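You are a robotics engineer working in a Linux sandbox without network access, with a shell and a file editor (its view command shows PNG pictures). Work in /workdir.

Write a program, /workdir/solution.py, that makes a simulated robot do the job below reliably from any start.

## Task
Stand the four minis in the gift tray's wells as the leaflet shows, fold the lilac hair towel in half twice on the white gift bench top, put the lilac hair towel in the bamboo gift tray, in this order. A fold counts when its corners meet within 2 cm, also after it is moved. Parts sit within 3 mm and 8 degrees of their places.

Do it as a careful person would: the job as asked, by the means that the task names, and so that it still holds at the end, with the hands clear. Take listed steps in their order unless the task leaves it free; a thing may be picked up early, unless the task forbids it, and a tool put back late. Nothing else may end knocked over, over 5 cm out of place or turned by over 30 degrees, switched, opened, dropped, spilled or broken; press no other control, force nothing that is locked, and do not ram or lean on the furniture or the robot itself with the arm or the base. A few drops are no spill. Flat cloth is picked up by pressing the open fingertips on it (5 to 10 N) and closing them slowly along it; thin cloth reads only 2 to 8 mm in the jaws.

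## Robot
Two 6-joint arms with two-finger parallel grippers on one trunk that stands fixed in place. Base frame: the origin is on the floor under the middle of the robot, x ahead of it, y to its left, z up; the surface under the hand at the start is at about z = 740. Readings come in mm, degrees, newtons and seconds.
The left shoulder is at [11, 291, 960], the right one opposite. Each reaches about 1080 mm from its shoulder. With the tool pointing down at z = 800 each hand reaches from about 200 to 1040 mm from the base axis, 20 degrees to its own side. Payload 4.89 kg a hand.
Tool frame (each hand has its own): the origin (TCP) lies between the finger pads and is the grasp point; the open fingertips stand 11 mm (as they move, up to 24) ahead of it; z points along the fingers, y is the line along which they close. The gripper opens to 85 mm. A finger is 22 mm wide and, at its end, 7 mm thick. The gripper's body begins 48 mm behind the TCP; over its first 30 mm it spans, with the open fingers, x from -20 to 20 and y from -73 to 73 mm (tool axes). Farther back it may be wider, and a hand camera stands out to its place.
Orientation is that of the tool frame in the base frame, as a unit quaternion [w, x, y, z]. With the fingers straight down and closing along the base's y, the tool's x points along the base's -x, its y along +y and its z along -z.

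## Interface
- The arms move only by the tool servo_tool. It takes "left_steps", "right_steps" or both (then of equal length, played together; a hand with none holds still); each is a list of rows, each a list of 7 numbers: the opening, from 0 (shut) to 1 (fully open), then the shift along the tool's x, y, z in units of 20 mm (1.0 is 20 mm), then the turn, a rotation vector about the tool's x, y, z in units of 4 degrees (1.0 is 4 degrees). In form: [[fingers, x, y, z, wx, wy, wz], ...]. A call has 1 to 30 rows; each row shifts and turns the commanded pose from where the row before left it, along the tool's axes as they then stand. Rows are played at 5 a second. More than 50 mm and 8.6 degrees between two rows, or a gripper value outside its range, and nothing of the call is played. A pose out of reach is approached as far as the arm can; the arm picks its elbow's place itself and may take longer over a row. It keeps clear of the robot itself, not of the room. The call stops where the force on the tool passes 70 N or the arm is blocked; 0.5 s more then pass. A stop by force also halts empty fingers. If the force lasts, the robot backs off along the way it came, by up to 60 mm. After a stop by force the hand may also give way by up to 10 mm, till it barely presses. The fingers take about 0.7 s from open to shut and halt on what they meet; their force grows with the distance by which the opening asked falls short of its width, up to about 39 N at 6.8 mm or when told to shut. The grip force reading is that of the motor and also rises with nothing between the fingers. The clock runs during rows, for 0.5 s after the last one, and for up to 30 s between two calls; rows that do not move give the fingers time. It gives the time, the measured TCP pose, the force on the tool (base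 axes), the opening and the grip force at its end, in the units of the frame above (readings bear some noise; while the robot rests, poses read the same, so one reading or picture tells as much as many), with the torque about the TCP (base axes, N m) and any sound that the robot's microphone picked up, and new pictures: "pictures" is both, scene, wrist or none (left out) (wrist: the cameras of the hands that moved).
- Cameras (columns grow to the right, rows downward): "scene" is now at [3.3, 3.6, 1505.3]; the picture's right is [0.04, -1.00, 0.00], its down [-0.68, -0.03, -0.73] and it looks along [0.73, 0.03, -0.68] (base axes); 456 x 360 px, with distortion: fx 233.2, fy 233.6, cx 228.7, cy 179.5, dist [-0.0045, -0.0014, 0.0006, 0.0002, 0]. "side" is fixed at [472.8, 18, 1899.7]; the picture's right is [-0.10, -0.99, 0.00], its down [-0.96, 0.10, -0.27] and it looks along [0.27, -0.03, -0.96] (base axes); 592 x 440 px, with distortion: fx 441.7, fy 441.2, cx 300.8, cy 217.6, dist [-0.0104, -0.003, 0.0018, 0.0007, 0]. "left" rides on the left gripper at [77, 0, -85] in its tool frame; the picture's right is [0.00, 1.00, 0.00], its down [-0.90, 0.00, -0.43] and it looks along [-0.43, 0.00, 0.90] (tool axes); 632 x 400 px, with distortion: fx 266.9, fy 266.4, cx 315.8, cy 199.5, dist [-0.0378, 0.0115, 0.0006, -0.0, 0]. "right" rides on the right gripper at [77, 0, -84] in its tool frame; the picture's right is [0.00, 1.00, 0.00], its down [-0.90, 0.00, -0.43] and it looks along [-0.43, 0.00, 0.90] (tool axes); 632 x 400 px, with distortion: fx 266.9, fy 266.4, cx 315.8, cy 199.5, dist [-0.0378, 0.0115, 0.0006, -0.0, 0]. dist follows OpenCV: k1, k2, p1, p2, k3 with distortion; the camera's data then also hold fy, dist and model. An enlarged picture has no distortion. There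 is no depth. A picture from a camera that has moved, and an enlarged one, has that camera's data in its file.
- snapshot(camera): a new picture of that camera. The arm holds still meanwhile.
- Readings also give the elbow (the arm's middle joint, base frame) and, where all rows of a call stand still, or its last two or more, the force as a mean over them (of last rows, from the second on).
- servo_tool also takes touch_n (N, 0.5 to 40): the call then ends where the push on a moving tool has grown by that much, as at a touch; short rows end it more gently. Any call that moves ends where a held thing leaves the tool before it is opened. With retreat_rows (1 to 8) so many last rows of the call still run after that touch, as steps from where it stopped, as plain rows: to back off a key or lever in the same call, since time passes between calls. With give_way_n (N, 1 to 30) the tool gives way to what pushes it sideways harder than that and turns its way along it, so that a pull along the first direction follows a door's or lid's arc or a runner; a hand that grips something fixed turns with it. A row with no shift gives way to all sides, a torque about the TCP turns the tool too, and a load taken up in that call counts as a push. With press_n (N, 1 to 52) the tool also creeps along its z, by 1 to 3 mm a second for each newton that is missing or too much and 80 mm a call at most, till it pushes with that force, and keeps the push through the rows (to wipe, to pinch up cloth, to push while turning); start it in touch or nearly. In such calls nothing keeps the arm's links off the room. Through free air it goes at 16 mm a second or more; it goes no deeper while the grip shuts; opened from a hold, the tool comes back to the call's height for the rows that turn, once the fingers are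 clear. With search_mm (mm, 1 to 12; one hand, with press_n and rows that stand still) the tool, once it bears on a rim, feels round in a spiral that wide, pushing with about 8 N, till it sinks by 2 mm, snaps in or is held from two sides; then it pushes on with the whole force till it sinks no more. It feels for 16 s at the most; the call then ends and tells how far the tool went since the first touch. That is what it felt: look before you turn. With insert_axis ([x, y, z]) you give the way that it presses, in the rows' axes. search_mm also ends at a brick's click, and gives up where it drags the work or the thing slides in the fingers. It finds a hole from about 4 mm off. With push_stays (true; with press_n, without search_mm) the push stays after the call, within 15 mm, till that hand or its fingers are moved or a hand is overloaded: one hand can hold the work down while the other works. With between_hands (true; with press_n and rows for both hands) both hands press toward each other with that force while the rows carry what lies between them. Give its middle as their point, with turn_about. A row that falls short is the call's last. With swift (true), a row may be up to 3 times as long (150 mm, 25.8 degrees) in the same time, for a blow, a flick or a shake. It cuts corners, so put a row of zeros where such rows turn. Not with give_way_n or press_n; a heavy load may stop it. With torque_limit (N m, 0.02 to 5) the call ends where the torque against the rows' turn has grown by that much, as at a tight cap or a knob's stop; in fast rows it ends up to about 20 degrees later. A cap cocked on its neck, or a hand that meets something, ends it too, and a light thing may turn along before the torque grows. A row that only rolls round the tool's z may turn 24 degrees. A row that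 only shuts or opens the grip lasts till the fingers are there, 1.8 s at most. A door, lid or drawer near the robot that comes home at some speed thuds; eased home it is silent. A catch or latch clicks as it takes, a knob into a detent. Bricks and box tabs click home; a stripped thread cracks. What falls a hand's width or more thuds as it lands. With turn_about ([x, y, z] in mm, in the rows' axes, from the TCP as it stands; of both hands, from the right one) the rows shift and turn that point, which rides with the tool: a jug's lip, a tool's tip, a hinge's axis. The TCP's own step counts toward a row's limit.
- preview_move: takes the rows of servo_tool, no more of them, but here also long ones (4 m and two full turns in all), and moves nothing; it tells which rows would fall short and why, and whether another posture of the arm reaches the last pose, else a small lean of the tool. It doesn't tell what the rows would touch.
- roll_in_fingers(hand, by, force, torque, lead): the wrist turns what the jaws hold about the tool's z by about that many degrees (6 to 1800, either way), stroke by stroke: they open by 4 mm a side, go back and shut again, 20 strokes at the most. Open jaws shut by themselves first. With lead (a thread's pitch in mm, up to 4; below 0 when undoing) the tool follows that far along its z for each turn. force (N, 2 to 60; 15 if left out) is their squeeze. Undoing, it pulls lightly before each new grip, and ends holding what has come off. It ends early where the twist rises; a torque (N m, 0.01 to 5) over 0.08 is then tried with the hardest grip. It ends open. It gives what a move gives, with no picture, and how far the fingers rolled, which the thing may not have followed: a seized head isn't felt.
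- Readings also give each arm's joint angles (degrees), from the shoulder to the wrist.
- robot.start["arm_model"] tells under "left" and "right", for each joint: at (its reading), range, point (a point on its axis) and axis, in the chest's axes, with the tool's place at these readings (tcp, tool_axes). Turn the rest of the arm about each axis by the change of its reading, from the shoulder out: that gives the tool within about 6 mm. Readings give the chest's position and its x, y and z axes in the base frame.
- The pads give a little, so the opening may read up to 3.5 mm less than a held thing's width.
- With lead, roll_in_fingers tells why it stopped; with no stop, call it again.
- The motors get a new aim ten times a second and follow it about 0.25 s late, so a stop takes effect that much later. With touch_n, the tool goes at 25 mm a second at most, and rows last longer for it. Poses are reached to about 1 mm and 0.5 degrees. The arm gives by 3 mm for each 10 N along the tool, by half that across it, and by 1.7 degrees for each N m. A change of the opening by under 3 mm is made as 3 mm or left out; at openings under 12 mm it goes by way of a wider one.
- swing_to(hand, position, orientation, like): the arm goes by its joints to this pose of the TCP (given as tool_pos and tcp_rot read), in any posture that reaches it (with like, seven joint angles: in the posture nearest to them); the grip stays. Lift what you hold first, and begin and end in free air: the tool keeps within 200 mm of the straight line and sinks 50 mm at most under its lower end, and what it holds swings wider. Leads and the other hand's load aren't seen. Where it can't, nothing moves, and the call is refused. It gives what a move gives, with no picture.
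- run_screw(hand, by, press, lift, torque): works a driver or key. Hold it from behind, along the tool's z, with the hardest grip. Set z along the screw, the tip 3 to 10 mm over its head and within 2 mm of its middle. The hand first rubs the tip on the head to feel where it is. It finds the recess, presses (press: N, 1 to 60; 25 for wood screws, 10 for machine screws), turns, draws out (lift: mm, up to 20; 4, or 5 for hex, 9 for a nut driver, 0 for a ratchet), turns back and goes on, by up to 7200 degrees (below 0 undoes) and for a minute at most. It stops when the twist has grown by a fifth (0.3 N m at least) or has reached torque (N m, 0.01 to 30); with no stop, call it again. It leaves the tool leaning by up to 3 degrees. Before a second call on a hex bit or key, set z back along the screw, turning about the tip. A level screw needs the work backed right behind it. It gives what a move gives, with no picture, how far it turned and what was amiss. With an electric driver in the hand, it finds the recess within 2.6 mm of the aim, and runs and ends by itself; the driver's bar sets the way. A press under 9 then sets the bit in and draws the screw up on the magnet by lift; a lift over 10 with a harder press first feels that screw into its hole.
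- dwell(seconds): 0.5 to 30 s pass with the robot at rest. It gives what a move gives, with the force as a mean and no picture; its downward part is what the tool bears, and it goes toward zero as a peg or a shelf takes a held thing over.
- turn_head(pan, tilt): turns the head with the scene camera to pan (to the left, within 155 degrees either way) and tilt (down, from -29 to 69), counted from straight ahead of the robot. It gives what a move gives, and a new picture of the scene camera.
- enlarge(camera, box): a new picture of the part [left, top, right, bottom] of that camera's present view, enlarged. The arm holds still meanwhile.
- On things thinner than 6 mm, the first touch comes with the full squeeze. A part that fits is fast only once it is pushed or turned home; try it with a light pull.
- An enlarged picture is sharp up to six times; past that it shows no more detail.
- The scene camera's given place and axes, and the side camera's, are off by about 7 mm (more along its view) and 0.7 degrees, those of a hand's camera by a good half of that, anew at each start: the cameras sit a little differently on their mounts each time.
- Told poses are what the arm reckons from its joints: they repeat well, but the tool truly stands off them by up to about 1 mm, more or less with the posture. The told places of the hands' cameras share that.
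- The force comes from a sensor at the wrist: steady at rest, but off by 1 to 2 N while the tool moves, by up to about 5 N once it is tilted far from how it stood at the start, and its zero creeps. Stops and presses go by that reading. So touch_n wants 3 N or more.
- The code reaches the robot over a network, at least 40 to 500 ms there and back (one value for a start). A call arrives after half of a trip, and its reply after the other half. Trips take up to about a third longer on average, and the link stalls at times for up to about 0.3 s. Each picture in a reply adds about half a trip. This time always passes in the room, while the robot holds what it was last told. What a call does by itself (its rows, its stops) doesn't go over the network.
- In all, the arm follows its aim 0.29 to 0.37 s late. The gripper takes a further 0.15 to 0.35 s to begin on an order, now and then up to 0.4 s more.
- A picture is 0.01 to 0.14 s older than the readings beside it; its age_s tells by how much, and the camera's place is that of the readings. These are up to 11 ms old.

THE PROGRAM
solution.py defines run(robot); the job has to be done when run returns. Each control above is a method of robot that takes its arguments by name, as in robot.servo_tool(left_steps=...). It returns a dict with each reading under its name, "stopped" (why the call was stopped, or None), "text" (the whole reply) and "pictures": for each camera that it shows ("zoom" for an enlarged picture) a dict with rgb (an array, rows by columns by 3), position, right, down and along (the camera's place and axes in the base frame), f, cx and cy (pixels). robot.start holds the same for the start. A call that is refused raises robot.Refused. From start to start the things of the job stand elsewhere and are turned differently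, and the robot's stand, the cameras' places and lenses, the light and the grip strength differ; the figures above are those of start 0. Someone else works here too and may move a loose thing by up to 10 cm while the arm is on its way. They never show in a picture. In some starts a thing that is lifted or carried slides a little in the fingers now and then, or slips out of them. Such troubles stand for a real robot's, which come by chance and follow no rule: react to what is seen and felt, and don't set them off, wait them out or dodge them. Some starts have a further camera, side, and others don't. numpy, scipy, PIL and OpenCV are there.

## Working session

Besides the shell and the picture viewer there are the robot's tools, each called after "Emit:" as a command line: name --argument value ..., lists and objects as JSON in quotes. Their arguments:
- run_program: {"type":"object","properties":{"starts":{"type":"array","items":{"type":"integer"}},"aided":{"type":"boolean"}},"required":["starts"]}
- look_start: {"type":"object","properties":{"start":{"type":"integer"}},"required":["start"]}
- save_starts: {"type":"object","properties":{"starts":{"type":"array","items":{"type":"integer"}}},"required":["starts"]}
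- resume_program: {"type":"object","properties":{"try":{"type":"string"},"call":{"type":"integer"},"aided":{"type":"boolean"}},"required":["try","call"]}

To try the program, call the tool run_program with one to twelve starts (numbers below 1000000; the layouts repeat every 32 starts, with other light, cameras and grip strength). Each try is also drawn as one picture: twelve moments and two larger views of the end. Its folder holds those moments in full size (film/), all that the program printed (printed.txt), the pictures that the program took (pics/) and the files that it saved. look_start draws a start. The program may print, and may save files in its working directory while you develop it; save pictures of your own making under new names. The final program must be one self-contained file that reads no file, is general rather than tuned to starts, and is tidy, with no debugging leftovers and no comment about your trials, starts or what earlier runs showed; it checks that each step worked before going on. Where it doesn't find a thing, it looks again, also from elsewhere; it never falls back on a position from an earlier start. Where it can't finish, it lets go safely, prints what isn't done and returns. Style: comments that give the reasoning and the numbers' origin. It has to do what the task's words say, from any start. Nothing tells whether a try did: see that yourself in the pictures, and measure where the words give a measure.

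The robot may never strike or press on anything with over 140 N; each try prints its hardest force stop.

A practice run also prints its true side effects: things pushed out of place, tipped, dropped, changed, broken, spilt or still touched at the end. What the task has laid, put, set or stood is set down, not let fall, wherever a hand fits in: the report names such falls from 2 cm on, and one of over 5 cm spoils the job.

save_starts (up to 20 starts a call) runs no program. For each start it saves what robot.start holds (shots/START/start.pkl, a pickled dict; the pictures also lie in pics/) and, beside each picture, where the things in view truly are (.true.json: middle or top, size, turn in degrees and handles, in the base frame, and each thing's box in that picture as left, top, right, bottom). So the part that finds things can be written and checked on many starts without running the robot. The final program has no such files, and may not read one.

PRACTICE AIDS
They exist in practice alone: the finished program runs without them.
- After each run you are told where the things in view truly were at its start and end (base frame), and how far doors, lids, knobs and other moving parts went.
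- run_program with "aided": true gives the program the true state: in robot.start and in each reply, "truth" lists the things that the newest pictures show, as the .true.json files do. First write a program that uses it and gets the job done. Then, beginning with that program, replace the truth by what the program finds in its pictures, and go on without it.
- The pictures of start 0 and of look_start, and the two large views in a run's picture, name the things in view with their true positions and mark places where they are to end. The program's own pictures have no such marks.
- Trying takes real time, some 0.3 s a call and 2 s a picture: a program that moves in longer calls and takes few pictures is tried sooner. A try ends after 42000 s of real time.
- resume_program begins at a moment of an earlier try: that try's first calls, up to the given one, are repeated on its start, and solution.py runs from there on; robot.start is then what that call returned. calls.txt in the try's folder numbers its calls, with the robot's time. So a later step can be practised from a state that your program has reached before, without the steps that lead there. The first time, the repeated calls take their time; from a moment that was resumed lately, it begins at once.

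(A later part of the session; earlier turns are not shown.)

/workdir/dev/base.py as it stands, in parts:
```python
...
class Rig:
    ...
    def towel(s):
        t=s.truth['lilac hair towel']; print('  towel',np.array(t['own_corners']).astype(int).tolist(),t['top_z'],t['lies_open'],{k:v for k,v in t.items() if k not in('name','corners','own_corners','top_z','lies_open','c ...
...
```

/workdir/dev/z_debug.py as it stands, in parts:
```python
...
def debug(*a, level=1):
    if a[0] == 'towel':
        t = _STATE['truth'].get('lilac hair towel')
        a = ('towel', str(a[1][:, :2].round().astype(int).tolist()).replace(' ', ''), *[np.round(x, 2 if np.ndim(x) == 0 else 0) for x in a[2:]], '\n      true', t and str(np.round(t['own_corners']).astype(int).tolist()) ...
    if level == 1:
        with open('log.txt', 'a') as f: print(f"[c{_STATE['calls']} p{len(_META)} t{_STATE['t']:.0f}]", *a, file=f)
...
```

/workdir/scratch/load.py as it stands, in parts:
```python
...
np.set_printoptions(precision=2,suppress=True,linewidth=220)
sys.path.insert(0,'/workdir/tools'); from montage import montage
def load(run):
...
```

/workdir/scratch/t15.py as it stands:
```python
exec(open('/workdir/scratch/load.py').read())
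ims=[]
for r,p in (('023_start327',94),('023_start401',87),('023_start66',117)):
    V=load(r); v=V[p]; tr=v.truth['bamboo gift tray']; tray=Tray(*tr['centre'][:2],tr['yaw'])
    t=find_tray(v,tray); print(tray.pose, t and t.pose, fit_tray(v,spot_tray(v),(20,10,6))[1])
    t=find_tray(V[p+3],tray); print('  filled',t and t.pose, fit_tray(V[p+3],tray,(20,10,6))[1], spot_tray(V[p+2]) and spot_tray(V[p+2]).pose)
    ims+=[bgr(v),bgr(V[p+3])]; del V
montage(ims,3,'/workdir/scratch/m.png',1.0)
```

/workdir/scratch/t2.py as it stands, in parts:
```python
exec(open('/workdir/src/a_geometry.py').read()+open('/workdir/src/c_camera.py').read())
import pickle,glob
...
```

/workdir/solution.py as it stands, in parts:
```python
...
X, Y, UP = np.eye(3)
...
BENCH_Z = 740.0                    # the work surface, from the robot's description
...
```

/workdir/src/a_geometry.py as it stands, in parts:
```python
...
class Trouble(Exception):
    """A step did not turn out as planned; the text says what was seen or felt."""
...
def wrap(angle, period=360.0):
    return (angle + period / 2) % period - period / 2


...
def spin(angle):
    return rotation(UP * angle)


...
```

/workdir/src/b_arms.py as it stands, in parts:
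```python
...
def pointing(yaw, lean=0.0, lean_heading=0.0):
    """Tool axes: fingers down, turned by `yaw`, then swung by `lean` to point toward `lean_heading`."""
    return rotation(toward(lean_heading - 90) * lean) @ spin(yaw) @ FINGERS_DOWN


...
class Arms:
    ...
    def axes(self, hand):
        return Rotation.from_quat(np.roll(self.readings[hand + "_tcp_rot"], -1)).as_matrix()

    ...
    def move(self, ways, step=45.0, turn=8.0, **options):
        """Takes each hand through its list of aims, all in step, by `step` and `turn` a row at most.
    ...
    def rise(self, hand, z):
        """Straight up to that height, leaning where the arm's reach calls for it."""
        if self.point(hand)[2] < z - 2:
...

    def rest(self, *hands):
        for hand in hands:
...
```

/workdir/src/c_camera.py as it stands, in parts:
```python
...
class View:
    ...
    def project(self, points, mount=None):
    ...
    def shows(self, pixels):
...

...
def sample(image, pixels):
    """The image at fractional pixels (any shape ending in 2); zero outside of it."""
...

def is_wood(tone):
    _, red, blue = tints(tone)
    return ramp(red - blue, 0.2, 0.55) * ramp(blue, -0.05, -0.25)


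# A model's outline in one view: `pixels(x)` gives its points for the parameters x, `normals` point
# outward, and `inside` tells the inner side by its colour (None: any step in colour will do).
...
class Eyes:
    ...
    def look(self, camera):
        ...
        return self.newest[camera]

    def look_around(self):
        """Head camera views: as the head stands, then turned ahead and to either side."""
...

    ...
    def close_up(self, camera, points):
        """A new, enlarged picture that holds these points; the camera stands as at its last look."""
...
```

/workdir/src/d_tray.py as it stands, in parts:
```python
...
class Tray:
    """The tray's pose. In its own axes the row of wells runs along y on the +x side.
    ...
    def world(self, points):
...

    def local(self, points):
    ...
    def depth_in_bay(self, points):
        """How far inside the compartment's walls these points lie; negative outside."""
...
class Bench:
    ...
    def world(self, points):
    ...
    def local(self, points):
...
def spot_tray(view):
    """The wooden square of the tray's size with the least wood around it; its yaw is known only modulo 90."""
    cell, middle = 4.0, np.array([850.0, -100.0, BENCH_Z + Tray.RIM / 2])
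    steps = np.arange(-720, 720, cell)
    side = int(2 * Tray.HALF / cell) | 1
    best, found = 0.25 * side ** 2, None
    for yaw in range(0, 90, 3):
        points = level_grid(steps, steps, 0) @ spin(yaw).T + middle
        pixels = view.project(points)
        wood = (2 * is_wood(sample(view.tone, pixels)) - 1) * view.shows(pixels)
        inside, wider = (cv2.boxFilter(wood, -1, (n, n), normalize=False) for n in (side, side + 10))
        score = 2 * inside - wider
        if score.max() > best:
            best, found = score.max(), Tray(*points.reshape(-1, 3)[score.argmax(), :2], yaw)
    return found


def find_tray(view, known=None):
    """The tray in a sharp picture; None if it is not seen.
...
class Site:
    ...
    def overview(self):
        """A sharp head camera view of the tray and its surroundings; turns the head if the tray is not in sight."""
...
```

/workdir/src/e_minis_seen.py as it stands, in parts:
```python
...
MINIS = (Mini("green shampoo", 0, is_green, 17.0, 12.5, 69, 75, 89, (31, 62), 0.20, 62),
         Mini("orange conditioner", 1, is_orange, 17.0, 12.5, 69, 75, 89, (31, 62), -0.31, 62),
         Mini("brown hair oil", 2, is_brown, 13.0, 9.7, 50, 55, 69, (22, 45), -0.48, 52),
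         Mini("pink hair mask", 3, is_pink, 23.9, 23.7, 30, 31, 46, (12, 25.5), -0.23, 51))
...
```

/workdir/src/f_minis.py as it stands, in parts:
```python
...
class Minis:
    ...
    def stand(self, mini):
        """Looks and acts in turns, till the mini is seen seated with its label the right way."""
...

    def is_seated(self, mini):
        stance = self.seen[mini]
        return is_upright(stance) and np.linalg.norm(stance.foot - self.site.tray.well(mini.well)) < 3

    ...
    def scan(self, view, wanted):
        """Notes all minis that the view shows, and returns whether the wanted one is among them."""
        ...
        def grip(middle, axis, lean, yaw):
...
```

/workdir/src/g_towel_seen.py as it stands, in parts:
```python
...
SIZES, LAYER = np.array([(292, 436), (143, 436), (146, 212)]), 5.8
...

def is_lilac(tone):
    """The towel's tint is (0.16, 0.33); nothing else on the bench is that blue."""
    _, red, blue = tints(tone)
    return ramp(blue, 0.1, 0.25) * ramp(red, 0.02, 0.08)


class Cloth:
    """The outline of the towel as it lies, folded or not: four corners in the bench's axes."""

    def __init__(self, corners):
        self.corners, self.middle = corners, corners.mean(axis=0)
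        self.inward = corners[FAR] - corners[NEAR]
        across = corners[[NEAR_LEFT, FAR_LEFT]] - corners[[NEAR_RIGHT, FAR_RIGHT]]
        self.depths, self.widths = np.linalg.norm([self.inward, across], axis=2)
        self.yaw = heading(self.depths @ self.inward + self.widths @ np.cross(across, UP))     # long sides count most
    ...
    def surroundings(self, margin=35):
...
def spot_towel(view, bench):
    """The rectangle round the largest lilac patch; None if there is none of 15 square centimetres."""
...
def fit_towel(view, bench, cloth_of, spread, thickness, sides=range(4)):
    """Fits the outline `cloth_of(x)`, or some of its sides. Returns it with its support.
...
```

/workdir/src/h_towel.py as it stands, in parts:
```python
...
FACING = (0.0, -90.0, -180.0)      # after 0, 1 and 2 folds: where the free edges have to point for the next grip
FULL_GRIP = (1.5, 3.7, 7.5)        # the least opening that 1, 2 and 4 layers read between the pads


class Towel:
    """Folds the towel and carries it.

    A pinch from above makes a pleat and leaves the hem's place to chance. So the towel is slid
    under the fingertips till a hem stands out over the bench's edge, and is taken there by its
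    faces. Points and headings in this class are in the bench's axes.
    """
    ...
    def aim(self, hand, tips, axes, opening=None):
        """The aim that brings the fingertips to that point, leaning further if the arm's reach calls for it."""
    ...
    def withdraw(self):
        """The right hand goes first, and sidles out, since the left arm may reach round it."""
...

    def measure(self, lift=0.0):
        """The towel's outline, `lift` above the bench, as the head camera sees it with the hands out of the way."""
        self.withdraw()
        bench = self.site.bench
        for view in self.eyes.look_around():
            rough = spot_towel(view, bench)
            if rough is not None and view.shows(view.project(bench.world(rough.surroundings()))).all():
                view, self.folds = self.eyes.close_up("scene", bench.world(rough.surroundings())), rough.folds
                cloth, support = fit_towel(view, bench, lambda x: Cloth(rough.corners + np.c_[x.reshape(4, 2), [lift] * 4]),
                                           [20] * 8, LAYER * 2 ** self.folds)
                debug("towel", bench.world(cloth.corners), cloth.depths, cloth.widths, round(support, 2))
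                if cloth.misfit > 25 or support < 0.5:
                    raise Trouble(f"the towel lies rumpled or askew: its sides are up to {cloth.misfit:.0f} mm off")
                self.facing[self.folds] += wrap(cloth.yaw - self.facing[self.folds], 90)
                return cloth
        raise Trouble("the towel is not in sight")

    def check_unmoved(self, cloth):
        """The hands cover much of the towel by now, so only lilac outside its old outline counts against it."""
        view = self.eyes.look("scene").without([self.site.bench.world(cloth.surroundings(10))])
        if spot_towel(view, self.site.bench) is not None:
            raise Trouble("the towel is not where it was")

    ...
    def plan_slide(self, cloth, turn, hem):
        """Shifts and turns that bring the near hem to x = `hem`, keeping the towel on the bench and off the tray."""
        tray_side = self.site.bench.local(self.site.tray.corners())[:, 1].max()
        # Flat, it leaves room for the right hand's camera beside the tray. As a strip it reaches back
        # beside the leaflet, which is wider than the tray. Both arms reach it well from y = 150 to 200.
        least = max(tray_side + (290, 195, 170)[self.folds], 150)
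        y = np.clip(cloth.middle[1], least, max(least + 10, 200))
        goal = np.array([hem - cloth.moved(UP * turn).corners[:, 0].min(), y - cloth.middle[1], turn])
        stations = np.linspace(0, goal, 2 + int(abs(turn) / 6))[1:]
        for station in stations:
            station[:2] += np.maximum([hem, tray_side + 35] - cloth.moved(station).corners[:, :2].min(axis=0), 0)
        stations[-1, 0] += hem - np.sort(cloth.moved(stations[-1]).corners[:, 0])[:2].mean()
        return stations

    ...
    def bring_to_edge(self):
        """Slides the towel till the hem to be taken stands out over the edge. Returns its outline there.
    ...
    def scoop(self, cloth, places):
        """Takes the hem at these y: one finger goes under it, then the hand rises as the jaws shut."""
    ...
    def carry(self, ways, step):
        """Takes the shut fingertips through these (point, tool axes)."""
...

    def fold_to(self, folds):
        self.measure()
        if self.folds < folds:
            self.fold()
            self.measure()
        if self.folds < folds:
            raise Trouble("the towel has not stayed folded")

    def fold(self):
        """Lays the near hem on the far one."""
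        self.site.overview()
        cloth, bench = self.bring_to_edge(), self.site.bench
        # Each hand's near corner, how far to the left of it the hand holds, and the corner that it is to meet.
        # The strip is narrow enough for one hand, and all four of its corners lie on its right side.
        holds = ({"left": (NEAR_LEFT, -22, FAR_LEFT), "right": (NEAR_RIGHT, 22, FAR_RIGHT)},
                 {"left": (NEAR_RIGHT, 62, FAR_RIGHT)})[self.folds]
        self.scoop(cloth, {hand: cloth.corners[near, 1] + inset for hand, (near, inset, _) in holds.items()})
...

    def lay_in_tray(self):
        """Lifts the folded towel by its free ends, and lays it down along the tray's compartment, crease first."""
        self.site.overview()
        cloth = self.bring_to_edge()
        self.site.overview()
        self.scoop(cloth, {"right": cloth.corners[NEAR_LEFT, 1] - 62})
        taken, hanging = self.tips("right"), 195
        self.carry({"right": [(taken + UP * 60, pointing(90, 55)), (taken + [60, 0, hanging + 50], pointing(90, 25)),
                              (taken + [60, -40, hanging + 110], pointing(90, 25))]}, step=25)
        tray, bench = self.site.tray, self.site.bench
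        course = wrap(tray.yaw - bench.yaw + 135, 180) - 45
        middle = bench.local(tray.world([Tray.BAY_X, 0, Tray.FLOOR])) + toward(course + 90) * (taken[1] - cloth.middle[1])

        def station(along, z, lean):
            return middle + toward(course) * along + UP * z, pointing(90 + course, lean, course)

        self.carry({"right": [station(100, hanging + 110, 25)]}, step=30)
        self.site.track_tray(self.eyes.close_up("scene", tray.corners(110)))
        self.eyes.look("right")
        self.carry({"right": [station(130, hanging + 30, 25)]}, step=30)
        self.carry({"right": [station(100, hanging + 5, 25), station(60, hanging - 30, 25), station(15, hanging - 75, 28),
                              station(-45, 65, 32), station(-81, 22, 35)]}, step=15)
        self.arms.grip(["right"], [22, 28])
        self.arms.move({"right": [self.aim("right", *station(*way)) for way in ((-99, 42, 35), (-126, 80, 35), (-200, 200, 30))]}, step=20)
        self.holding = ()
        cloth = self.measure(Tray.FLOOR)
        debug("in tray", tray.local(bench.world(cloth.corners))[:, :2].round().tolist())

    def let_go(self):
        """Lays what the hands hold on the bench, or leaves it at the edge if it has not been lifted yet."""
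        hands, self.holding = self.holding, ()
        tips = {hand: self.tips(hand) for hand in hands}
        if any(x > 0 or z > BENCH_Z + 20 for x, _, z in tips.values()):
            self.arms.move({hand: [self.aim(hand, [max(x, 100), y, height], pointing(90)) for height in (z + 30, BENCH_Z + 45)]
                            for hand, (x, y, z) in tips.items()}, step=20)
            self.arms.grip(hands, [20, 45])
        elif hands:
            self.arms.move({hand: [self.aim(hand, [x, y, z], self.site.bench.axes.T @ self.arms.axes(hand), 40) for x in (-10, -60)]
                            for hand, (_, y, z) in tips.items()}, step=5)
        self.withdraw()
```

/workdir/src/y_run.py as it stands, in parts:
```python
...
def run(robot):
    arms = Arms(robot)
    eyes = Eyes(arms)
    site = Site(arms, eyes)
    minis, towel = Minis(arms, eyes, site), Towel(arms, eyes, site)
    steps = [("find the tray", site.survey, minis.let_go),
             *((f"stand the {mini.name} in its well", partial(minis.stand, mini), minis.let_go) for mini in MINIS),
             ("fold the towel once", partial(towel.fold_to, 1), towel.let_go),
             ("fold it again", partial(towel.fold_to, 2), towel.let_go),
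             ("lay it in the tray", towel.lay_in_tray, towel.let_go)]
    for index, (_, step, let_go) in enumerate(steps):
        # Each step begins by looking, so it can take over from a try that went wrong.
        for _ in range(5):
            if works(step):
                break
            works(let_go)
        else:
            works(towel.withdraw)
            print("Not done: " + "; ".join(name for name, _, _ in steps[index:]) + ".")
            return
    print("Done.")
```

View /workdir/scratch/m.png

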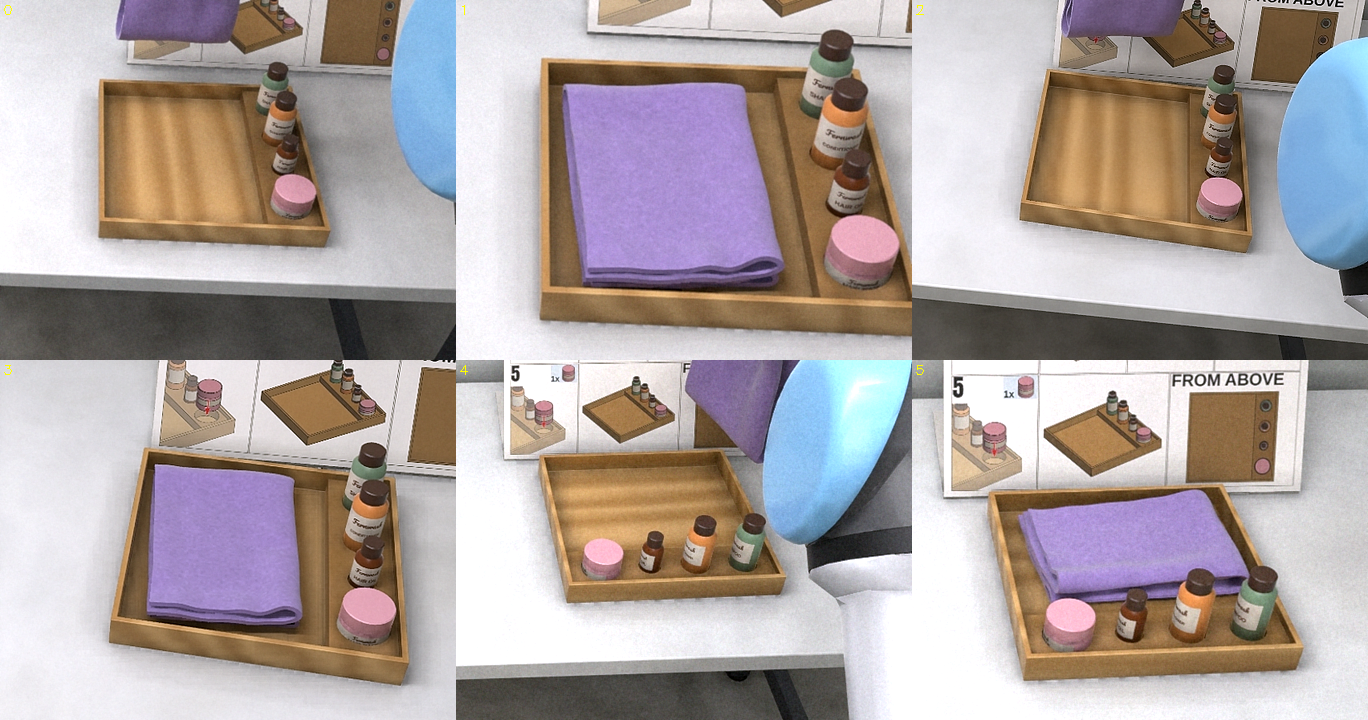

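```bash
cd /workdir; python3 - <<'E'
import sys; sys.path.insert(0,'/workdir/tools'); from sub import sub
# colour of the towel is needed by the tray finder too
s=open('src/g_towel_seen.py').read()
a=s.index('def is_lilac'); b=s.index('class Cloth')
lil=s[a:b]; open('src/g_towel_seen.py','w').write(s[:a]+s[b:])
sub('c_camera.py','''def is_wood(tone):
    _, red, blue''','''def is_wood(tone):
    """The bamboo's tint is (0.21, -0.36)."""
    _, red, blue''')
sub('c_camera.py',"# A model's outline in one view", lil+"# A model's outline in one view")
sub('d_tray.py','''        wood = (2 * is_wood(sample(view.tone, pixels)) - 1) * view.shows(pixels)
''','''        wood = sample(evidence, pixels) * view.shows(pixels)
''')
sub('d_tray.py','''    best, found = 0.25 * side ** 2, None
''','''    evidence = np.float32(2 * is_wood(view.tone) - 1 + is_lilac(view.tone))     # the towel may lie in it
    best, found = 0.25 * side ** 2, None
''')
s=open('src/h_towel.py').read()
a=s.index('    def measure('); b=s.index('    def check_unmoved')
s=s[:a]+'''    def measure(self):
        """The towel's outline, as the head camera sees it with the hands out of the way."""
        self.withdraw()
        bench = self.site.bench
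        for view in self.eyes.look_around():
            rough = spot_towel(view, bench)
            if rough is not None and view.shows(view.project(bench.world(rough.surroundings()))).all():
                break
        else:
            raise Trouble("the towel is not in sight")
        view, self.folds = self.eyes.close_up("scene", bench.world(rough.surroundings())), rough.folds
        corners = rough.corners + UP * Tray.FLOOR * (self.depth_in_tray(rough) > -40)
        cloth, support = fit_towel(view, bench, lambda x: Cloth(corners + x.reshape(4, 2) @ [X, Y]),
                                   [20] * 8, LAYER * 2 ** self.folds)
        debug("towel", bench.world(cloth.corners), cloth.depths, cloth.widths, round(support, 2))
        # The waves in the unfolded towel shorten a side by up to 15.
        if cloth.misfit > 25 or support < 0.5:
            raise Trouble(f"the towel lies rumpled or askew: its sides are up to {cloth.misfit:.0f} mm off")
        self.facing[self.folds] += wrap(cloth.yaw - self.facing[self.folds], 90)
        return cloth

    def depth_in_tray(self, cloth):
        """How far inside the tray's compartment the outermost corner lies."""
        return self.site.tray.depth_in_bay(self.site.bench.world(cloth.corners)).min()

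'''+s[b:]
a=s.index('    def fold_to('); b=s.index('    def fold(')
s=s[:a]+'''    def fold_to(self, folds):
        """Folds till the towel is seen to be folded so many times. Returns its outline."""
        cloth = self.measure()
        for made in range(self.folds, folds):
            self.fold()
            cloth = self.measure()
            if self.folds <= made:
                raise Trouble("the towel has not stayed folded")
        return cloth

'''+s[b:]
a=s.index('    def lay_in_tray(')
s=s[:a]+'''    def lay_in_tray(self):
        """Lifts the folded towel by its free ends, and lays it along the tray's compartment."""
        margin = -15                   # the raised creases look that much farther out than they are
        if self.depth_in_tray(self.fold_to(2)) > margin:
            return
        self.site.overview()
        cloth = self.bring_to_edge()
        self.site.overview()
        self.scoop(cloth, {"right": cloth.middle[1] + OFF_MIDDLE})
        taken = self.tips("right")
        # Straight up at first, so that the towel peels off the bench and is not dragged over the edge.
        self.carry({"right": [(taken + UP * 60, pointing(90, 55)), (taken + [60, 0, 245], pointing(90, 25)),
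                              (taken + [60, -40, LAYING[0][1]], pointing(90, 25))]}, step=25)
        self.carry({"right": self.laying_way(*self.compartment())[:1]}, step=30)
        # A last look, in case the tray has been moved meanwhile. The elbow may be in the way.
        view = self.eyes.close_up("scene", self.site.tray.corners(110))
        self.site.tray = find_tray(view, self.site.tray) or self.site.tray
        debug("tray", self.site.tray.pose, find_tray(view, self.site.tray) is not None)
        self.lay_down(*self.compartment())
        cloth = self.measure()
        debug("in tray", self.site.tray.local(self.site.bench.world(cloth.corners))[:, :2].round().tolist(), self.depth_in_tray(cloth))
        if self.folds < 2 or self.depth_in_tray(cloth) <= margin:
            raise Trouble("the towel does not lie folded in the tray's compartment")

    def compartment(self):
        """The middle of its floor, and the one of its two lengthwise headings that points away from the right arm."""
        tray, bench = self.site.tray, self.site.bench
        return bench.local(tray.world([Tray.BAY_X, 0, Tray.FLOOR])), wrap(tray.yaw - bench.yaw + 135, 180) - 45

    @staticmethod
    def laying_way(middle, course):
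        return [(middle + spin(course) @ [along, OFF_MIDDLE, height], pointing(90 + course, lean, course))
                for along, height, lean in LAYING]

    def lay_down(self, middle, course):
        """Lays the hanging, folded towel down round that point, with its crease toward `course`."""
        way = self.laying_way(middle, course)
        self.carry({"right": way[:2]}, step=30)
        self.carry({"right": way[2:-3]}, step=15)
        self.holding = ()
        self.arms.grip(["right"], [22, 28])
        self.arms.move({"right": [self.aim("right", *station) for station in way[-3:]]}, step=20)

    def let_go(self):
        """Lays what the hands hold on the bench, or leaves it at the edge if it has not been lifted yet."""
        hands, self.holding = self.holding, ()
        tips = {hand: self.tips(hand) for hand in hands}
        lifted = any(x > 0 or z > BENCH_Z + 20 for x, _, z in tips.values())
        if lifted and self.folds == 2:
            self.arms.rise("right", BENCH_Z + LAYING[0][1])
            self.lay_down(np.array([130, self.tray_side() + 170, BENCH_Z]), 0)
        elif lifted:
            self.arms.move({hand: [self.aim(hand, [max(x, 100), y, height], pointing(90)) for height in (z + 30, BENCH_Z + 45)]
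                            for hand, (x, y, z) in tips.items()}, step=20)
            self.arms.grip(hands, [20, 45])
        elif hands:
            self.arms.move({hand: [self.aim(hand, [x, y, z], self.site.bench.axes.T @ self.arms.axes(hand), 40) for x in (-10, -60)]
                            for hand, (_, y, z) in tips.items()}, step=5)
        self.withdraw()
'''
open('src/h_towel.py','w').write(s)
sub('h_towel.py','''        tray_side = self.site.bench.local(self.site.tray.corners())[:, 1].max()
''','''        tray_side = self.tray_side()
''')
sub('h_towel.py','''    def depth_in_tray(''','''    def tray_side(self):
        """The y of the tray's leftmost corner."""
        return self.site.bench.local(self.site.tray.corners())[:, 1].max()

    def depth_in_tray(''')
sub('h_towel.py','''read between the pads
''','''read between the pads
OFF_MIDDLE = 11.0                  # the folded towel is carried that far off its middle, toward its four corners

# The fingertips' way in laying the folded towel down, as (ahead of its middle, height, lean). It hangs
# 195 below them. Its crease touches down at the far end, the hand comes back and down on an arc of
# about that radius, lets go, and draws the lower finger out over the last three stations.
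LAYING = ((100, 305, 25), (130, 225, 25), (100, 200, 25), (60, 165, 25), (15, 120, 28), (-45, 65, 32), (-79, 22, 35),
          (-99, 42, 35), (-126, 80, 35), (-200, 200, 30))
''')
sub('h_towel.py','''round(support, 2))

        ways = {}
        for hand, (near''','''round(support, 2))
        if support < 0.3:              # the arms cover it; the hands' own way tells where they have drawn it
            lying = expected

        ways = {}
        for hand, (near''')
sub('f_minis.py','''    def is_seated(self, mini):''','''    def check_all(self):
        """The towel has passed close by the minis, so they get a last look."""
        view = self.site.overview()
        for mini in [mini for mini in MINIS if not (self.scan(view, mini) and self.is_seated(mini))]:
            self.stand(mini)
        self.arms.rest("right")

    def is_seated(self, mini):''')
sub('y_run.py','''towel.lay_in_tray, towel.let_go)]''','''towel.lay_in_tray, towel.let_go),
             ("see that the minis still stand", minis.check_all, minis.let_go)]''')
E
python3 tools/build.py dev && python3 scratch/t15.py; cat dev/only_towel.py; sed -n 186,193p runs/023_start205/calls.txt
```

```text
1701 lines
[ 790. -183.  -91.] [ 791.74 -183.91  -90.49] 0.9375
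  filled [ 791.62 -184.17  -90.45] 0.9333333333333333 [ 782. -184.    0.]
[ 838. -131.  -94.] [ 839.38 -130.46  -94.28] 0.96875
  filled [ 838.45 -130.51  -94.27] 0.96875 [ 828.35 -130.91   87.  ]
[ 880. -323. -179.] [ 881.05 -323.12 -179.41] 0.8828125
  filled [ 880.27 -322.81 -179.39] 0.7578125 [ 870. -324.    0.]


def run(robot):
    arms = Arms(robot); eyes = Eyes(arms); site = Site(arms, eyes); towel = Towel(arms, eyes, site)
    site.survey()
    towel.fold(); towel.fold(); towel.lay_in_tray()
186 384.4 s servo_tool
187 384.5 s snapshot
188 386.2 s servo_tool
189 388.6 s servo_tool
190 389.7 s servo_tool
191 390.7 s servo_tool
192 392.2 s servo_tool
193 393.2 s servo_tool
```

Emit:
run_program --starts '[80,205,1312,1345,1379,1412,1445,1478,1512,137,1578,1611]' --aided true

```text
start 80: the program ran to its end; ended at 533 s after 274 calls; force stops 0; side effects: none; picture: runs/024_start80/film.png
truly, at the start (base frame, mm): bamboo gift tray middle [809.0, -225.0, 756.0], turned 90.0 degrees; green mini shampoo bottle middle [828.0, -513.0, 784.0], turned -34.0 degrees; orange mini conditioner bottle middle [693.0, -501.0, 784.0], turned 90.0 degrees; brown mini hair oil bottle middle [957.0, -425.0, 774.0], turned 5.0 degrees; pink mini hair mask jar middle [814.0, -429.0, 763.0], turned 78.0 degrees; lilac hair towel middle [859.0, 237.0, 743.0], its own corners [[689.0, 38.0, 743.0], [978.0, 3.0, 743.0], [1033.0, 438.0, 743.0], [736.0, 472.0, 745.0]], 99% lying open; white gift bench top top [960.0, 0.0, 740.0], turned -90.0 degrees; bamboo gift tray top [809.0, -257.0, 746.0], turned 90.0 degrees
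truly, at the end (base frame, mm): bamboo gift tray middle [809.0, -225.0, 756.0], turned 90.0 degrees; green mini shampoo bottle middle [717.0, -127.0, 790.0], turned 89.0 degrees; orange mini conditioner bottle middle [778.0, -127.0, 790.0], turned 91.0 degrees; brown mini hair oil bottle middle [837.0, -128.0, 780.0], turned 91.0 degrees; pink mini hair mask jar middle [897.0, -127.0, 769.0], turned 89.0 degrees; lilac hair towel middle [802.0, -252.0, 759.0], its own corners [[693.0, -180.0, 760.0], [699.0, -181.0, 768.0], [704.0, -182.0, 749.0], [695.0, -185.0, 755.0]], 26% lying open; white gift bench top top [960.0, 0.0, 740.0], turned -90.0 degrees; bamboo gift tray top [809.0, -257.0, 746.0], turned 90.0 degrees
Trouble: the right hand fell short of [1133. -523.  875.].
Trouble: stopped in row 1 (right hand): the arm was blocked; the commanded pose is now the measured one.
Trouble: stopped in row 6 (right hand): the arm was blocked (forearm on something outside); the commanded pose is now the measured one.
Trouble: the right hand fell short of [1119. -512.  890.].
Trouble: the right hand fell short of [1118. -511.  890.].
Not done: see that the minis still stand.

start 205: the program ran to its end; ended at 501 s after 254 calls; force stops 0; side effects: none; picture: runs/024_start205/film.png
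truly, at the start (base frame, mm): bamboo gift tray middle [771.0, -119.0, 756.0], turned -95.0 degrees; green mini shampoo bottle middle [834.0, -462.0, 784.0], turned -9.0 degrees; orange mini conditioner bottle middle [899.0, -328.0, 784.0], turned 165.0 degrees; brown mini hair oil bottle middle [704.0, -365.0, 774.0], turned 76.0 degrees; pink mini hair mask jar middle [830.0, -371.0, 763.0], turned 115.0 degrees; lilac hair towel middle [890.0, 277.0, 743.0], its own corners [[708.0, 89.0, 743.0], [995.0, 35.0, 743.0], [1076.0, 466.0, 743.0], [782.0, 519.0, 745.0]], 99% lying open; white gift bench top top [910.0, 100.0, 740.0], turned -90.0 degrees; bamboo gift tray top [773.0, -87.0, 746.0], turned -95.0 degrees
truly, at the end (base frame, mm): bamboo gift tray middle [771.0, -119.0, 756.0], turned -95.0 degrees; green mini shampoo bottle middle [855.0, -225.0, 790.0], turned -96.0 degrees; orange mini conditioner bottle middle [794.0, -219.0, 790.0], turned -96.0 degrees; brown mini hair oil bottle middle [737.0, -214.0, 780.0], turned -97.0 degrees; pink mini hair mask jar middle [675.0, -209.0, 769.0], turned -93.0 degrees; lilac hair towel middle [762.0, -80.0, 758.0], its own corners [[656.0, -8.0, 761.0], [663.0, -9.0, 769.0], [665.0, -5.0, 749.0], [656.0, -3.0, 756.0]], 27% lying open; white gift bench top top [910.0, 100.0, 740.0], turned -90.0 degrees; bamboo gift tray top [773.0, -87.0, 746.0], turned -95.0 degrees
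Done.

start 1312: the program ran to its end; ended at 514 s after 265 calls; force stops 0; side effects: none; picture: runs/024_start1312/film.png
truly, at the start (base frame, mm): bamboo gift tray middle [812.0, -181.0, 756.0], turned -92.0 degrees; green mini shampoo bottle middle [849.0, -475.0, 784.0], turned -121.0 degrees; orange mini conditioner bottle middle [667.0, -407.0, 784.0], turned -168.0 degrees; brown mini hair oil bottle middle [861.0, -395.0, 774.0], turned 31.0 degrees; pink mini hair mask jar middle [740.0, -463.0, 763.0], turned -19.0 degrees; lilac hair towel middle [841.0, 268.0, 743.0], its own corners [[627.0, 117.0, 743.0], [899.0, 12.0, 743.0], [1058.0, 420.0, 743.0], [779.0, 526.0, 745.0]], 99% lying open; white gift bench top top [910.0, 50.0, 740.0], turned -90.0 degrees; bamboo gift tray top [813.0, -149.0, 746.0], turned -92.0 degrees
truly, at the end (base frame, mm): bamboo gift tray middle [812.0, -181.0, 756.0], turned -92.0 degrees; green mini shampoo bottle middle [901.0, -281.0, 790.0], turned -94.0 degrees; orange mini conditioner bottle middle [840.0, -280.0, 790.0], turned -91.0 degrees; brown mini hair oil bottle middle [783.0, -278.0, 780.0], turned -88.0 degrees; pink mini hair mask jar middle [721.0, -275.0, 769.0], turned -94.0 degrees; lilac hair towel middle [814.0, -143.0, 759.0], its own corners [[702.0, -75.0, 759.0], [705.0, -74.0, 767.0], [716.0, -74.0, 749.0], [711.0, -78.0, 754.0]], 25% lying open; white gift bench top top [910.0, 50.0, 740.0], turned -90.0 degrees; bamboo gift tray top [813.0, -149.0, 746.0], turned -92.0 degrees
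Done.

start 1345: the program ran to its end; ended at 591 s after 285 calls; force stops 0; side effects: none; picture: runs/024_start1345/film.png
truly, at the start (base frame, mm): bamboo gift tray middle [819.0, -138.0, 756.0], turned -100.0 degrees; green mini shampoo bottle middle [895.0, -450.0, 784.0], turned -22.0 degrees; orange mini conditioner bottle middle [778.0, -382.0, 784.0], turned -43.0 degrees; brown mini hair oil bottle middle [698.0, -345.0, 774.0], turned -51.0 degrees; pink mini hair mask jar middle [945.0, -358.0, 763.0], turned -112.0 degrees; lilac hair towel middle [838.0, 326.0, 743.0], its own corners [[659.0, 135.0, 743.0], [947.0, 87.0, 743.0], [1020.0, 519.0, 743.0], [726.0, 566.0, 745.0]], 99% lying open; white gift bench top top [910.0, 100.0, 740.0], turned -90.0 degrees; bamboo gift tray top [825.0, -107.0, 746.0], turned -100.0 degrees
truly, at the end (base frame, mm): bamboo gift tray middle [819.0, -138.0, 756.0], turned -100.0 degrees; green mini shampoo bottle middle [894.0, -250.0, 790.0], turned -101.0 degrees; orange mini conditioner bottle middle [834.0, -240.0, 790.0], turned -100.0 degrees; brown mini hair oil bottle middle [777.0, -230.0, 780.0], turned -98.0 degrees; pink mini hair mask jar middle [716.0, -219.0, 769.0], turned -100.0 degrees; lilac hair towel middle [823.0, -101.0, 759.0], its own corners [[725.0, -15.0, 760.0], [728.0, -14.0, 768.0], [739.0, -17.0, 749.0], [734.0, -15.0, 755.0]], 26% lying open; white gift bench top top [910.0, 100.0, 740.0], turned -90.0 degrees; bamboo gift tray top [825.0, -107.0, 746.0], turned -100.0 degrees
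Done.

start 1379: the program ran to its end; ended at 484 s after 252 calls; force stops 0; side effects: none; picture: runs/024_start1379/film.png
truly, at the start (base frame, mm): bamboo gift tray middle [816.0, -276.0, 756.0], turned -86.0 degrees; green mini shampoo bottle middle [774.0, -493.0, 784.0], turned -26.0 degrees; orange mini conditioner bottle middle [872.0, -587.0, 784.0], turned -4.0 degrees; brown mini hair oil bottle middle [883.0, -478.0, 774.0], turned 36.0 degrees; pink mini hair mask jar middle [687.0, -556.0, 763.0], turned 136.0 degrees; lilac hair towel middle [873.0, 162.0, 743.0], its own corners [[760.0, -74.0, 743.0], [1049.0, -33.0, 743.0], [988.0, 401.0, 743.0], [693.0, 357.0, 745.0]], 99% lying open; white gift bench top top [910.0, -50.0, 740.0], turned -90.0 degrees; bamboo gift tray top [814.0, -245.0, 746.0], turned -86.0 degrees
truly, at the end (base frame, mm): bamboo gift tray middle [816.0, -276.0, 756.0], turned -86.0 degrees; green mini shampoo bottle middle [915.0, -368.0, 790.0], turned -87.0 degrees; orange mini conditioner bottle middle [854.0, -372.0, 790.0], turned -87.0 degrees; brown mini hair oil bottle middle [796.0, -376.0, 780.0], turned -85.0 degrees; pink mini hair mask jar middle [734.0, -381.0, 769.0], turned -87.0 degrees; lilac hair towel middle [808.0, -241.0, 759.0], its own corners [[690.0, -182.0, 760.0], [697.0, -181.0, 768.0], [704.0, -180.0, 749.0], [698.0, -184.0, 754.0]], 26% lying open; white gift bench top top [910.0, -50.0, 740.0], turned -90.0 degrees; bamboo gift tray top [814.0, -245.0, 746.0], turned -86.0 degrees
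Done.

start 1412: the program ran to its end; ended at 522 s after 283 calls; force stops 0; side effects: none; picture: runs/024_start1412/film.png
truly, at the start (base frame, mm): bamboo gift tray middle [802.0, -175.0, 756.0], turned -89.0 degrees; green mini shampoo bottle middle [720.0, -432.0, 784.0], turned 107.0 degrees; orange mini conditioner bottle middle [626.0, -440.0, 784.0], turned 168.0 degrees; brown mini hair oil bottle middle [633.0, -258.0, 774.0], turned 172.0 degrees; pink mini hair mask jar middle [884.0, -466.0, 763.0], turned 173.0 degrees; lilac hair towel middle [859.0, 282.0, 743.0], its own corners [[689.0, 83.0, 743.0], [979.0, 48.0, 743.0], [1032.0, 483.0, 743.0], [735.0, 516.0, 745.0]], 99% lying open; white gift bench top top [910.0, 100.0, 740.0], turned -90.0 degrees; bamboo gift tray top [801.0, -144.0, 746.0], turned -89.0 degrees
truly, at the end (base frame, mm): bamboo gift tray middle [802.0, -175.0, 756.0], turned -89.0 degrees; green mini shampoo bottle middle [897.0, -272.0, 790.0], turned -87.0 degrees; orange mini conditioner bottle middle [836.0, -273.0, 790.0], turned -91.0 degrees; brown mini hair oil bottle middle [778.0, -273.0, 780.0], turned -87.0 degrees; pink mini hair mask jar middle [716.0, -275.0, 769.0], turned -87.0 degrees; lilac hair towel middle [799.0, -139.0, 759.0], its own corners [[684.0, -76.0, 759.0], [687.0, -74.0, 767.0], [698.0, -75.0, 749.0], [692.0, -79.0, 754.0]], 25% lying open; white gift bench top top [910.0, 100.0, 740.0], turned -90.0 degrees; bamboo gift tray top [801.0, -144.0, 746.0], turned -89.0 degrees
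Done.

start 1445: the program ran to its end; ended at 613 s after 268 calls; force stops 0; side effects: none; picture: runs/024_start1445/film.png
truly, at the start (base frame, mm): bamboo gift tray middle [779.0, -293.0, 756.0], turned -90.0 degrees; green mini shampoo bottle middle [864.0, -547.0, 784.0], turned -151.0 degrees; orange mini conditioner bottle middle [713.0, -571.0, 784.0], turned 143.0 degrees; brown mini hair oil bottle middle [818.0, -492.0, 774.0], turned 11.0 degrees; pink mini hair mask jar middle [946.0, -507.0, 763.0], turned 19.0 degrees; lilac hair towel middle [845.0, 141.0, 743.0], its own corners [[656.0, -40.0, 743.0], [941.0, -104.0, 743.0], [1038.0, 324.0, 743.0], [746.0, 387.0, 745.0]], 99% lying open; white gift bench top top [910.0, -50.0, 740.0], turned -90.0 degrees; bamboo gift tray top [780.0, -261.0, 746.0], turned -90.0 degrees
truly, at the end (base frame, mm): bamboo gift tray middle [779.0, -293.0, 756.0], turned -90.0 degrees; green mini shampoo bottle middle [872.0, -392.0, 790.0], turned -90.0 degrees; orange mini conditioner bottle middle [810.0, -391.0, 790.0], turned -88.0 degrees; brown mini hair oil bottle middle [752.0, -391.0, 780.0], turned -86.0 degrees; pink mini hair mask jar middle [690.0, -391.0, 769.0], turned -89.0 degrees; lilac hair towel middle [772.0, -254.0, 759.0], its own corners [[656.0, -186.0, 759.0], [663.0, -187.0, 767.0], [675.0, -186.0, 749.0], [666.0, -189.0, 754.0]], 27% lying open; white gift bench top top [910.0, -50.0, 740.0], turned -90.0 degrees; bamboo gift tray top [780.0, -261.0, 746.0], turned -90.0 degrees
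Trouble: the orange conditioner has slid in the fingers.
Trouble: stopped in row 7 (right hand): the held thing left the tool; the commanded pose is now the measured one.
Done.

start 1478: the program ran to its end; ended at 487 s after 256 calls; force stops 0; side effects: none; picture: runs/024_start1478/film.png
truly, at the start (base frame, mm): bamboo gift tray middle [821.0, -181.0, 756.0], turned -93.0 degrees; green mini shampoo bottle middle [623.0, -282.0, 784.0], turned -3.0 degrees; orange mini conditioner bottle middle [775.0, -387.0, 784.0], turned 29.0 degrees; brown mini hair oil bottle middle [871.0, -417.0, 774.0], turned 125.0 degrees; pink mini hair mask jar middle [678.0, -471.0, 763.0], turned -115.0 degrees; lilac hair towel middle [856.0, 314.0, 743.0], its own corners [[664.0, 136.0, 743.0], [947.0, 67.0, 743.0], [1052.0, 493.0, 743.0], [761.0, 561.0, 745.0]], 99% lying open; white gift bench top top [910.0, 100.0, 740.0], turned -90.0 degrees; bamboo gift tray top [823.0, -150.0, 746.0], turned -93.0 degrees
truly, at the end (base frame, mm): bamboo gift tray middle [821.0, -181.0, 756.0], turned -93.0 degrees; green mini shampoo bottle middle [909.0, -283.0, 790.0], turned -94.0 degrees; orange mini conditioner bottle middle [847.0, -280.0, 790.0], turned -93.0 degrees; brown mini hair oil bottle middle [789.0, -277.0, 780.0], turned -94.0 degrees; pink mini hair mask jar middle [727.0, -274.0, 769.0], turned -92.0 degrees; lilac hair towel middle [820.0, -142.0, 759.0], its own corners [[709.0, -72.0, 759.0], [711.0, -73.0, 767.0], [725.0, -73.0, 749.0], [713.0, -79.0, 754.0]], 25% lying open; white gift bench top top [910.0, 100.0, 740.0], turned -90.0 degrees; bamboo gift tray top [822.0, -150.0, 746.0], turned -93.0 degrees
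Done.

start 1512: the program ran to its end; ended at 716 s after 311 calls; force stops 0; side effects: none; picture: runs/024_start1512/film.png
truly, at the start (base frame, mm): bamboo gift tray middle [812.0, -158.0, 756.0], turned -83.0 degrees; green mini shampoo bottle middle [787.0, -391.0, 784.0], turned 103.0 degrees; orange mini conditioner bottle middle [743.0, -458.0, 784.0], turned -4.0 degrees; brown mini hair oil bottle middle [862.0, -383.0, 774.0], turned 61.0 degrees; pink mini hair mask jar middle [962.0, -419.0, 763.0], turned 136.0 degrees; lilac hair towel middle [842.0, 325.0, 743.0], its own corners [[705.0, 102.0, 743.0], [997.0, 112.0, 743.0], [982.0, 550.0, 743.0], [684.0, 537.0, 745.0]], 100% lying open; white gift bench top top [910.0, 100.0, 740.0], turned -90.0 degrees; bamboo gift tray top [808.0, -127.0, 746.0], turned -83.0 degrees
truly, at the end (base frame, mm): bamboo gift tray middle [811.0, -158.0, 756.0], turned -83.0 degrees; green mini shampoo bottle middle [915.0, -245.0, 790.0], turned -80.0 degrees; orange mini conditioner bottle middle [855.0, -252.0, 790.0], turned -84.0 degrees; brown mini hair oil bottle middle [796.0, -259.0, 780.0], turned -80.0 degrees; pink mini hair mask jar middle [736.0, -267.0, 769.0], turned -83.0 degrees; lilac hair towel middle [802.0, -123.0, 759.0], its own corners [[682.0, -68.0, 760.0], [686.0, -67.0, 767.0], [697.0, -67.0, 749.0], [688.0, -70.0, 754.0]], 26% lying open; white gift bench top top [910.0, 100.0, 740.0], turned -90.0 degrees; bamboo gift tray top [808.0, -127.0, 746.0], turned -83.0 degrees
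Trouble: the green shampoo has slid in the fingers.
Trouble: the brown hair oil has slid in the fingers.
Trouble: stopped in row 6 (right hand): the held thing left the tool; the commanded pose is now the measured one.
Done.

start 137: the program ran to its end; ended at 655 s after 313 calls; force stops 0; side effects: none; picture: runs/024_start137/film.png
truly, at the start (base frame, mm): bamboo gift tray middle [837.0, -249.0, 756.0], turned -89.0 degrees; green mini shampoo bottle middle [693.0, -440.0, 784.0], turned 82.0 degrees; orange mini conditioner bottle middle [665.0, -387.0, 784.0], turned -174.0 degrees; brown mini hair oil bottle middle [851.0, -450.0, 774.0], turned 77.0 degrees; pink mini hair mask jar middle [927.0, -435.0, 763.0], turned -15.0 degrees; lilac hair towel middle [880.0, 218.0, 743.0], its own corners [[777.0, -23.0, 743.0], [1064.0, 30.0, 743.0], [986.0, 462.0, 743.0], [692.0, 405.0, 745.0]], 99% lying open; white gift bench top top [910.0, 0.0, 740.0], turned -90.0 degrees; bamboo gift tray top [837.0, -218.0, 746.0], turned -89.0 degrees
truly, at the end (base frame, mm): bamboo gift tray middle [837.0, -249.0, 756.0], turned -89.0 degrees; green mini shampoo bottle middle [931.0, -345.0, 790.0], turned -90.0 degrees; orange mini conditioner bottle middle [870.0, -347.0, 790.0], turned -89.0 degrees; brown mini hair oil bottle middle [812.0, -347.0, 780.0], turned -90.0 degrees; pink mini hair mask jar middle [750.0, -348.0, 769.0], turned -88.0 degrees; lilac hair towel middle [831.0, -213.0, 759.0], its own corners [[717.0, -145.0, 760.0], [721.0, -144.0, 767.0], [733.0, -146.0, 749.0], [726.0, -147.0, 754.0]], 26% lying open; white gift bench top top [910.0, 0.0, 740.0], turned -90.0 degrees; bamboo gift tray top [837.0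, -218.0, 746.0], turned -89.0 degrees
Trouble: the orange conditioner has slid in the fingers.
Trouble: the pink hair mask has slid in the fingers.
Trouble: the pink hair mask has slid in the fingers.
Done.

start 1578: the program ran to its end; ended at 566 s after 246 calls; force stops 0; side effects: none; picture: runs/024_start1578/film.png
truly, at the start (base frame, mm): bamboo gift tray middle [815.0, -135.0, 756.0], turned -90.0 degrees; green mini shampoo bottle middle [685.0, -411.0, 784.0], turned 114.0 degrees; orange mini conditioner bottle middle [626.0, -191.0, 784.0], turned 29.0 degrees; brown mini hair oil bottle middle [814.0, -320.0, 774.0], turned -54.0 degrees; pink mini hair mask jar middle [792.0, -389.0, 763.0], turned 145.0 degrees; lilac hair towel middle [849.0, 292.0, 743.0], its own corners [[648.0, 124.0, 743.0], [928.0, 41.0, 743.0], [1053.0, 461.0, 743.0], [766.0, 544.0, 745.0]], 99% lying open; white gift bench top top [910.0, 100.0, 740.0], turned -90.0 degrees; bamboo gift tray top [815.0, -104.0, 746.0], turned -90.0 degrees
truly, at the end (base frame, mm): bamboo gift tray middle [815.0, -135.0, 756.0], turned -90.0 degrees; green mini shampoo bottle middle [908.0, -233.0, 790.0], turned -89.0 degrees; orange mini conditioner bottle middle [847.0, -233.0, 790.0], turned -88.0 degrees; brown mini hair oil bottle middle [789.0, -233.0, 780.0], turned -88.0 degrees; pink mini hair mask jar middle [726.0, -233.0, 769.0], turned -90.0 degrees; lilac hair towel middle [811.0, -98.0, 759.0], its own corners [[698.0, -30.0, 760.0], [708.0, -29.0, 768.0], [710.0, -31.0, 749.0], [703.0, -33.0, 755.0]], 26% lying open; white gift bench top top [910.0, 100.0, 740.0], turned -90.0 degrees; bamboo gift tray top [815.0, -104.0, 746.0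], turned -90.0 degrees
Done.

start 1611: the program ran to its end; ended at 527 s after 259 calls; force stops 0; side effects: none; picture: runs/024_start1611/film.png
truly, at the start (base frame, mm): bamboo gift tray middle [826.0, -246.0, 756.0], turned -92.0 degrees; green mini shampoo bottle middle [771.0, -533.0, 784.0], turned -178.0 degrees; orange mini conditioner bottle middle [762.0, -428.0, 784.0], turned 160.0 degrees; brown mini hair oil bottle middle [647.0, -385.0, 774.0], turned -66.0 degrees; pink mini hair mask jar middle [853.0, -501.0, 763.0], turned -60.0 degrees; lilac hair towel middle [871.0, 233.0, 743.0], its own corners [[696.0, 38.0, 743.0], [985.0, -4.0, 743.0], [1049.0, 430.0, 743.0], [754.0, 471.0, 745.0]], 99% lying open; white gift bench top top [910.0, 0.0, 740.0], turned -90.0 degrees; bamboo gift tray top [828.0, -215.0, 746.0], turned -92.0 degrees
truly, at the end (base frame, mm): bamboo gift tray middle [826.0, -246.0, 756.0], turned -92.0 degrees; green mini shampoo bottle middle [916.0, -348.0, 790.0], turned -93.0 degrees; orange mini conditioner bottle middle [854.0, -345.0, 790.0], turned -94.0 degrees; brown mini hair oil bottle middle [796.0, -343.0, 780.0], turned -89.0 degrees; pink mini hair mask jar middle [734.0, -341.0, 769.0], turned -93.0 degrees; lilac hair towel middle [825.0, -208.0, 759.0], its own corners [[713.0, -140.0, 759.0], [716.0, -140.0, 767.0], [728.0, -138.0, 749.0], [720.0, -141.0, 754.0]], 26% lying open; white gift bench top top [910.0, 0.0, 740.0], turned -90.0 degrees; bamboo gift tray top [828.0, -215.0, 746.0], turned -92.0 degrees
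Done.
```

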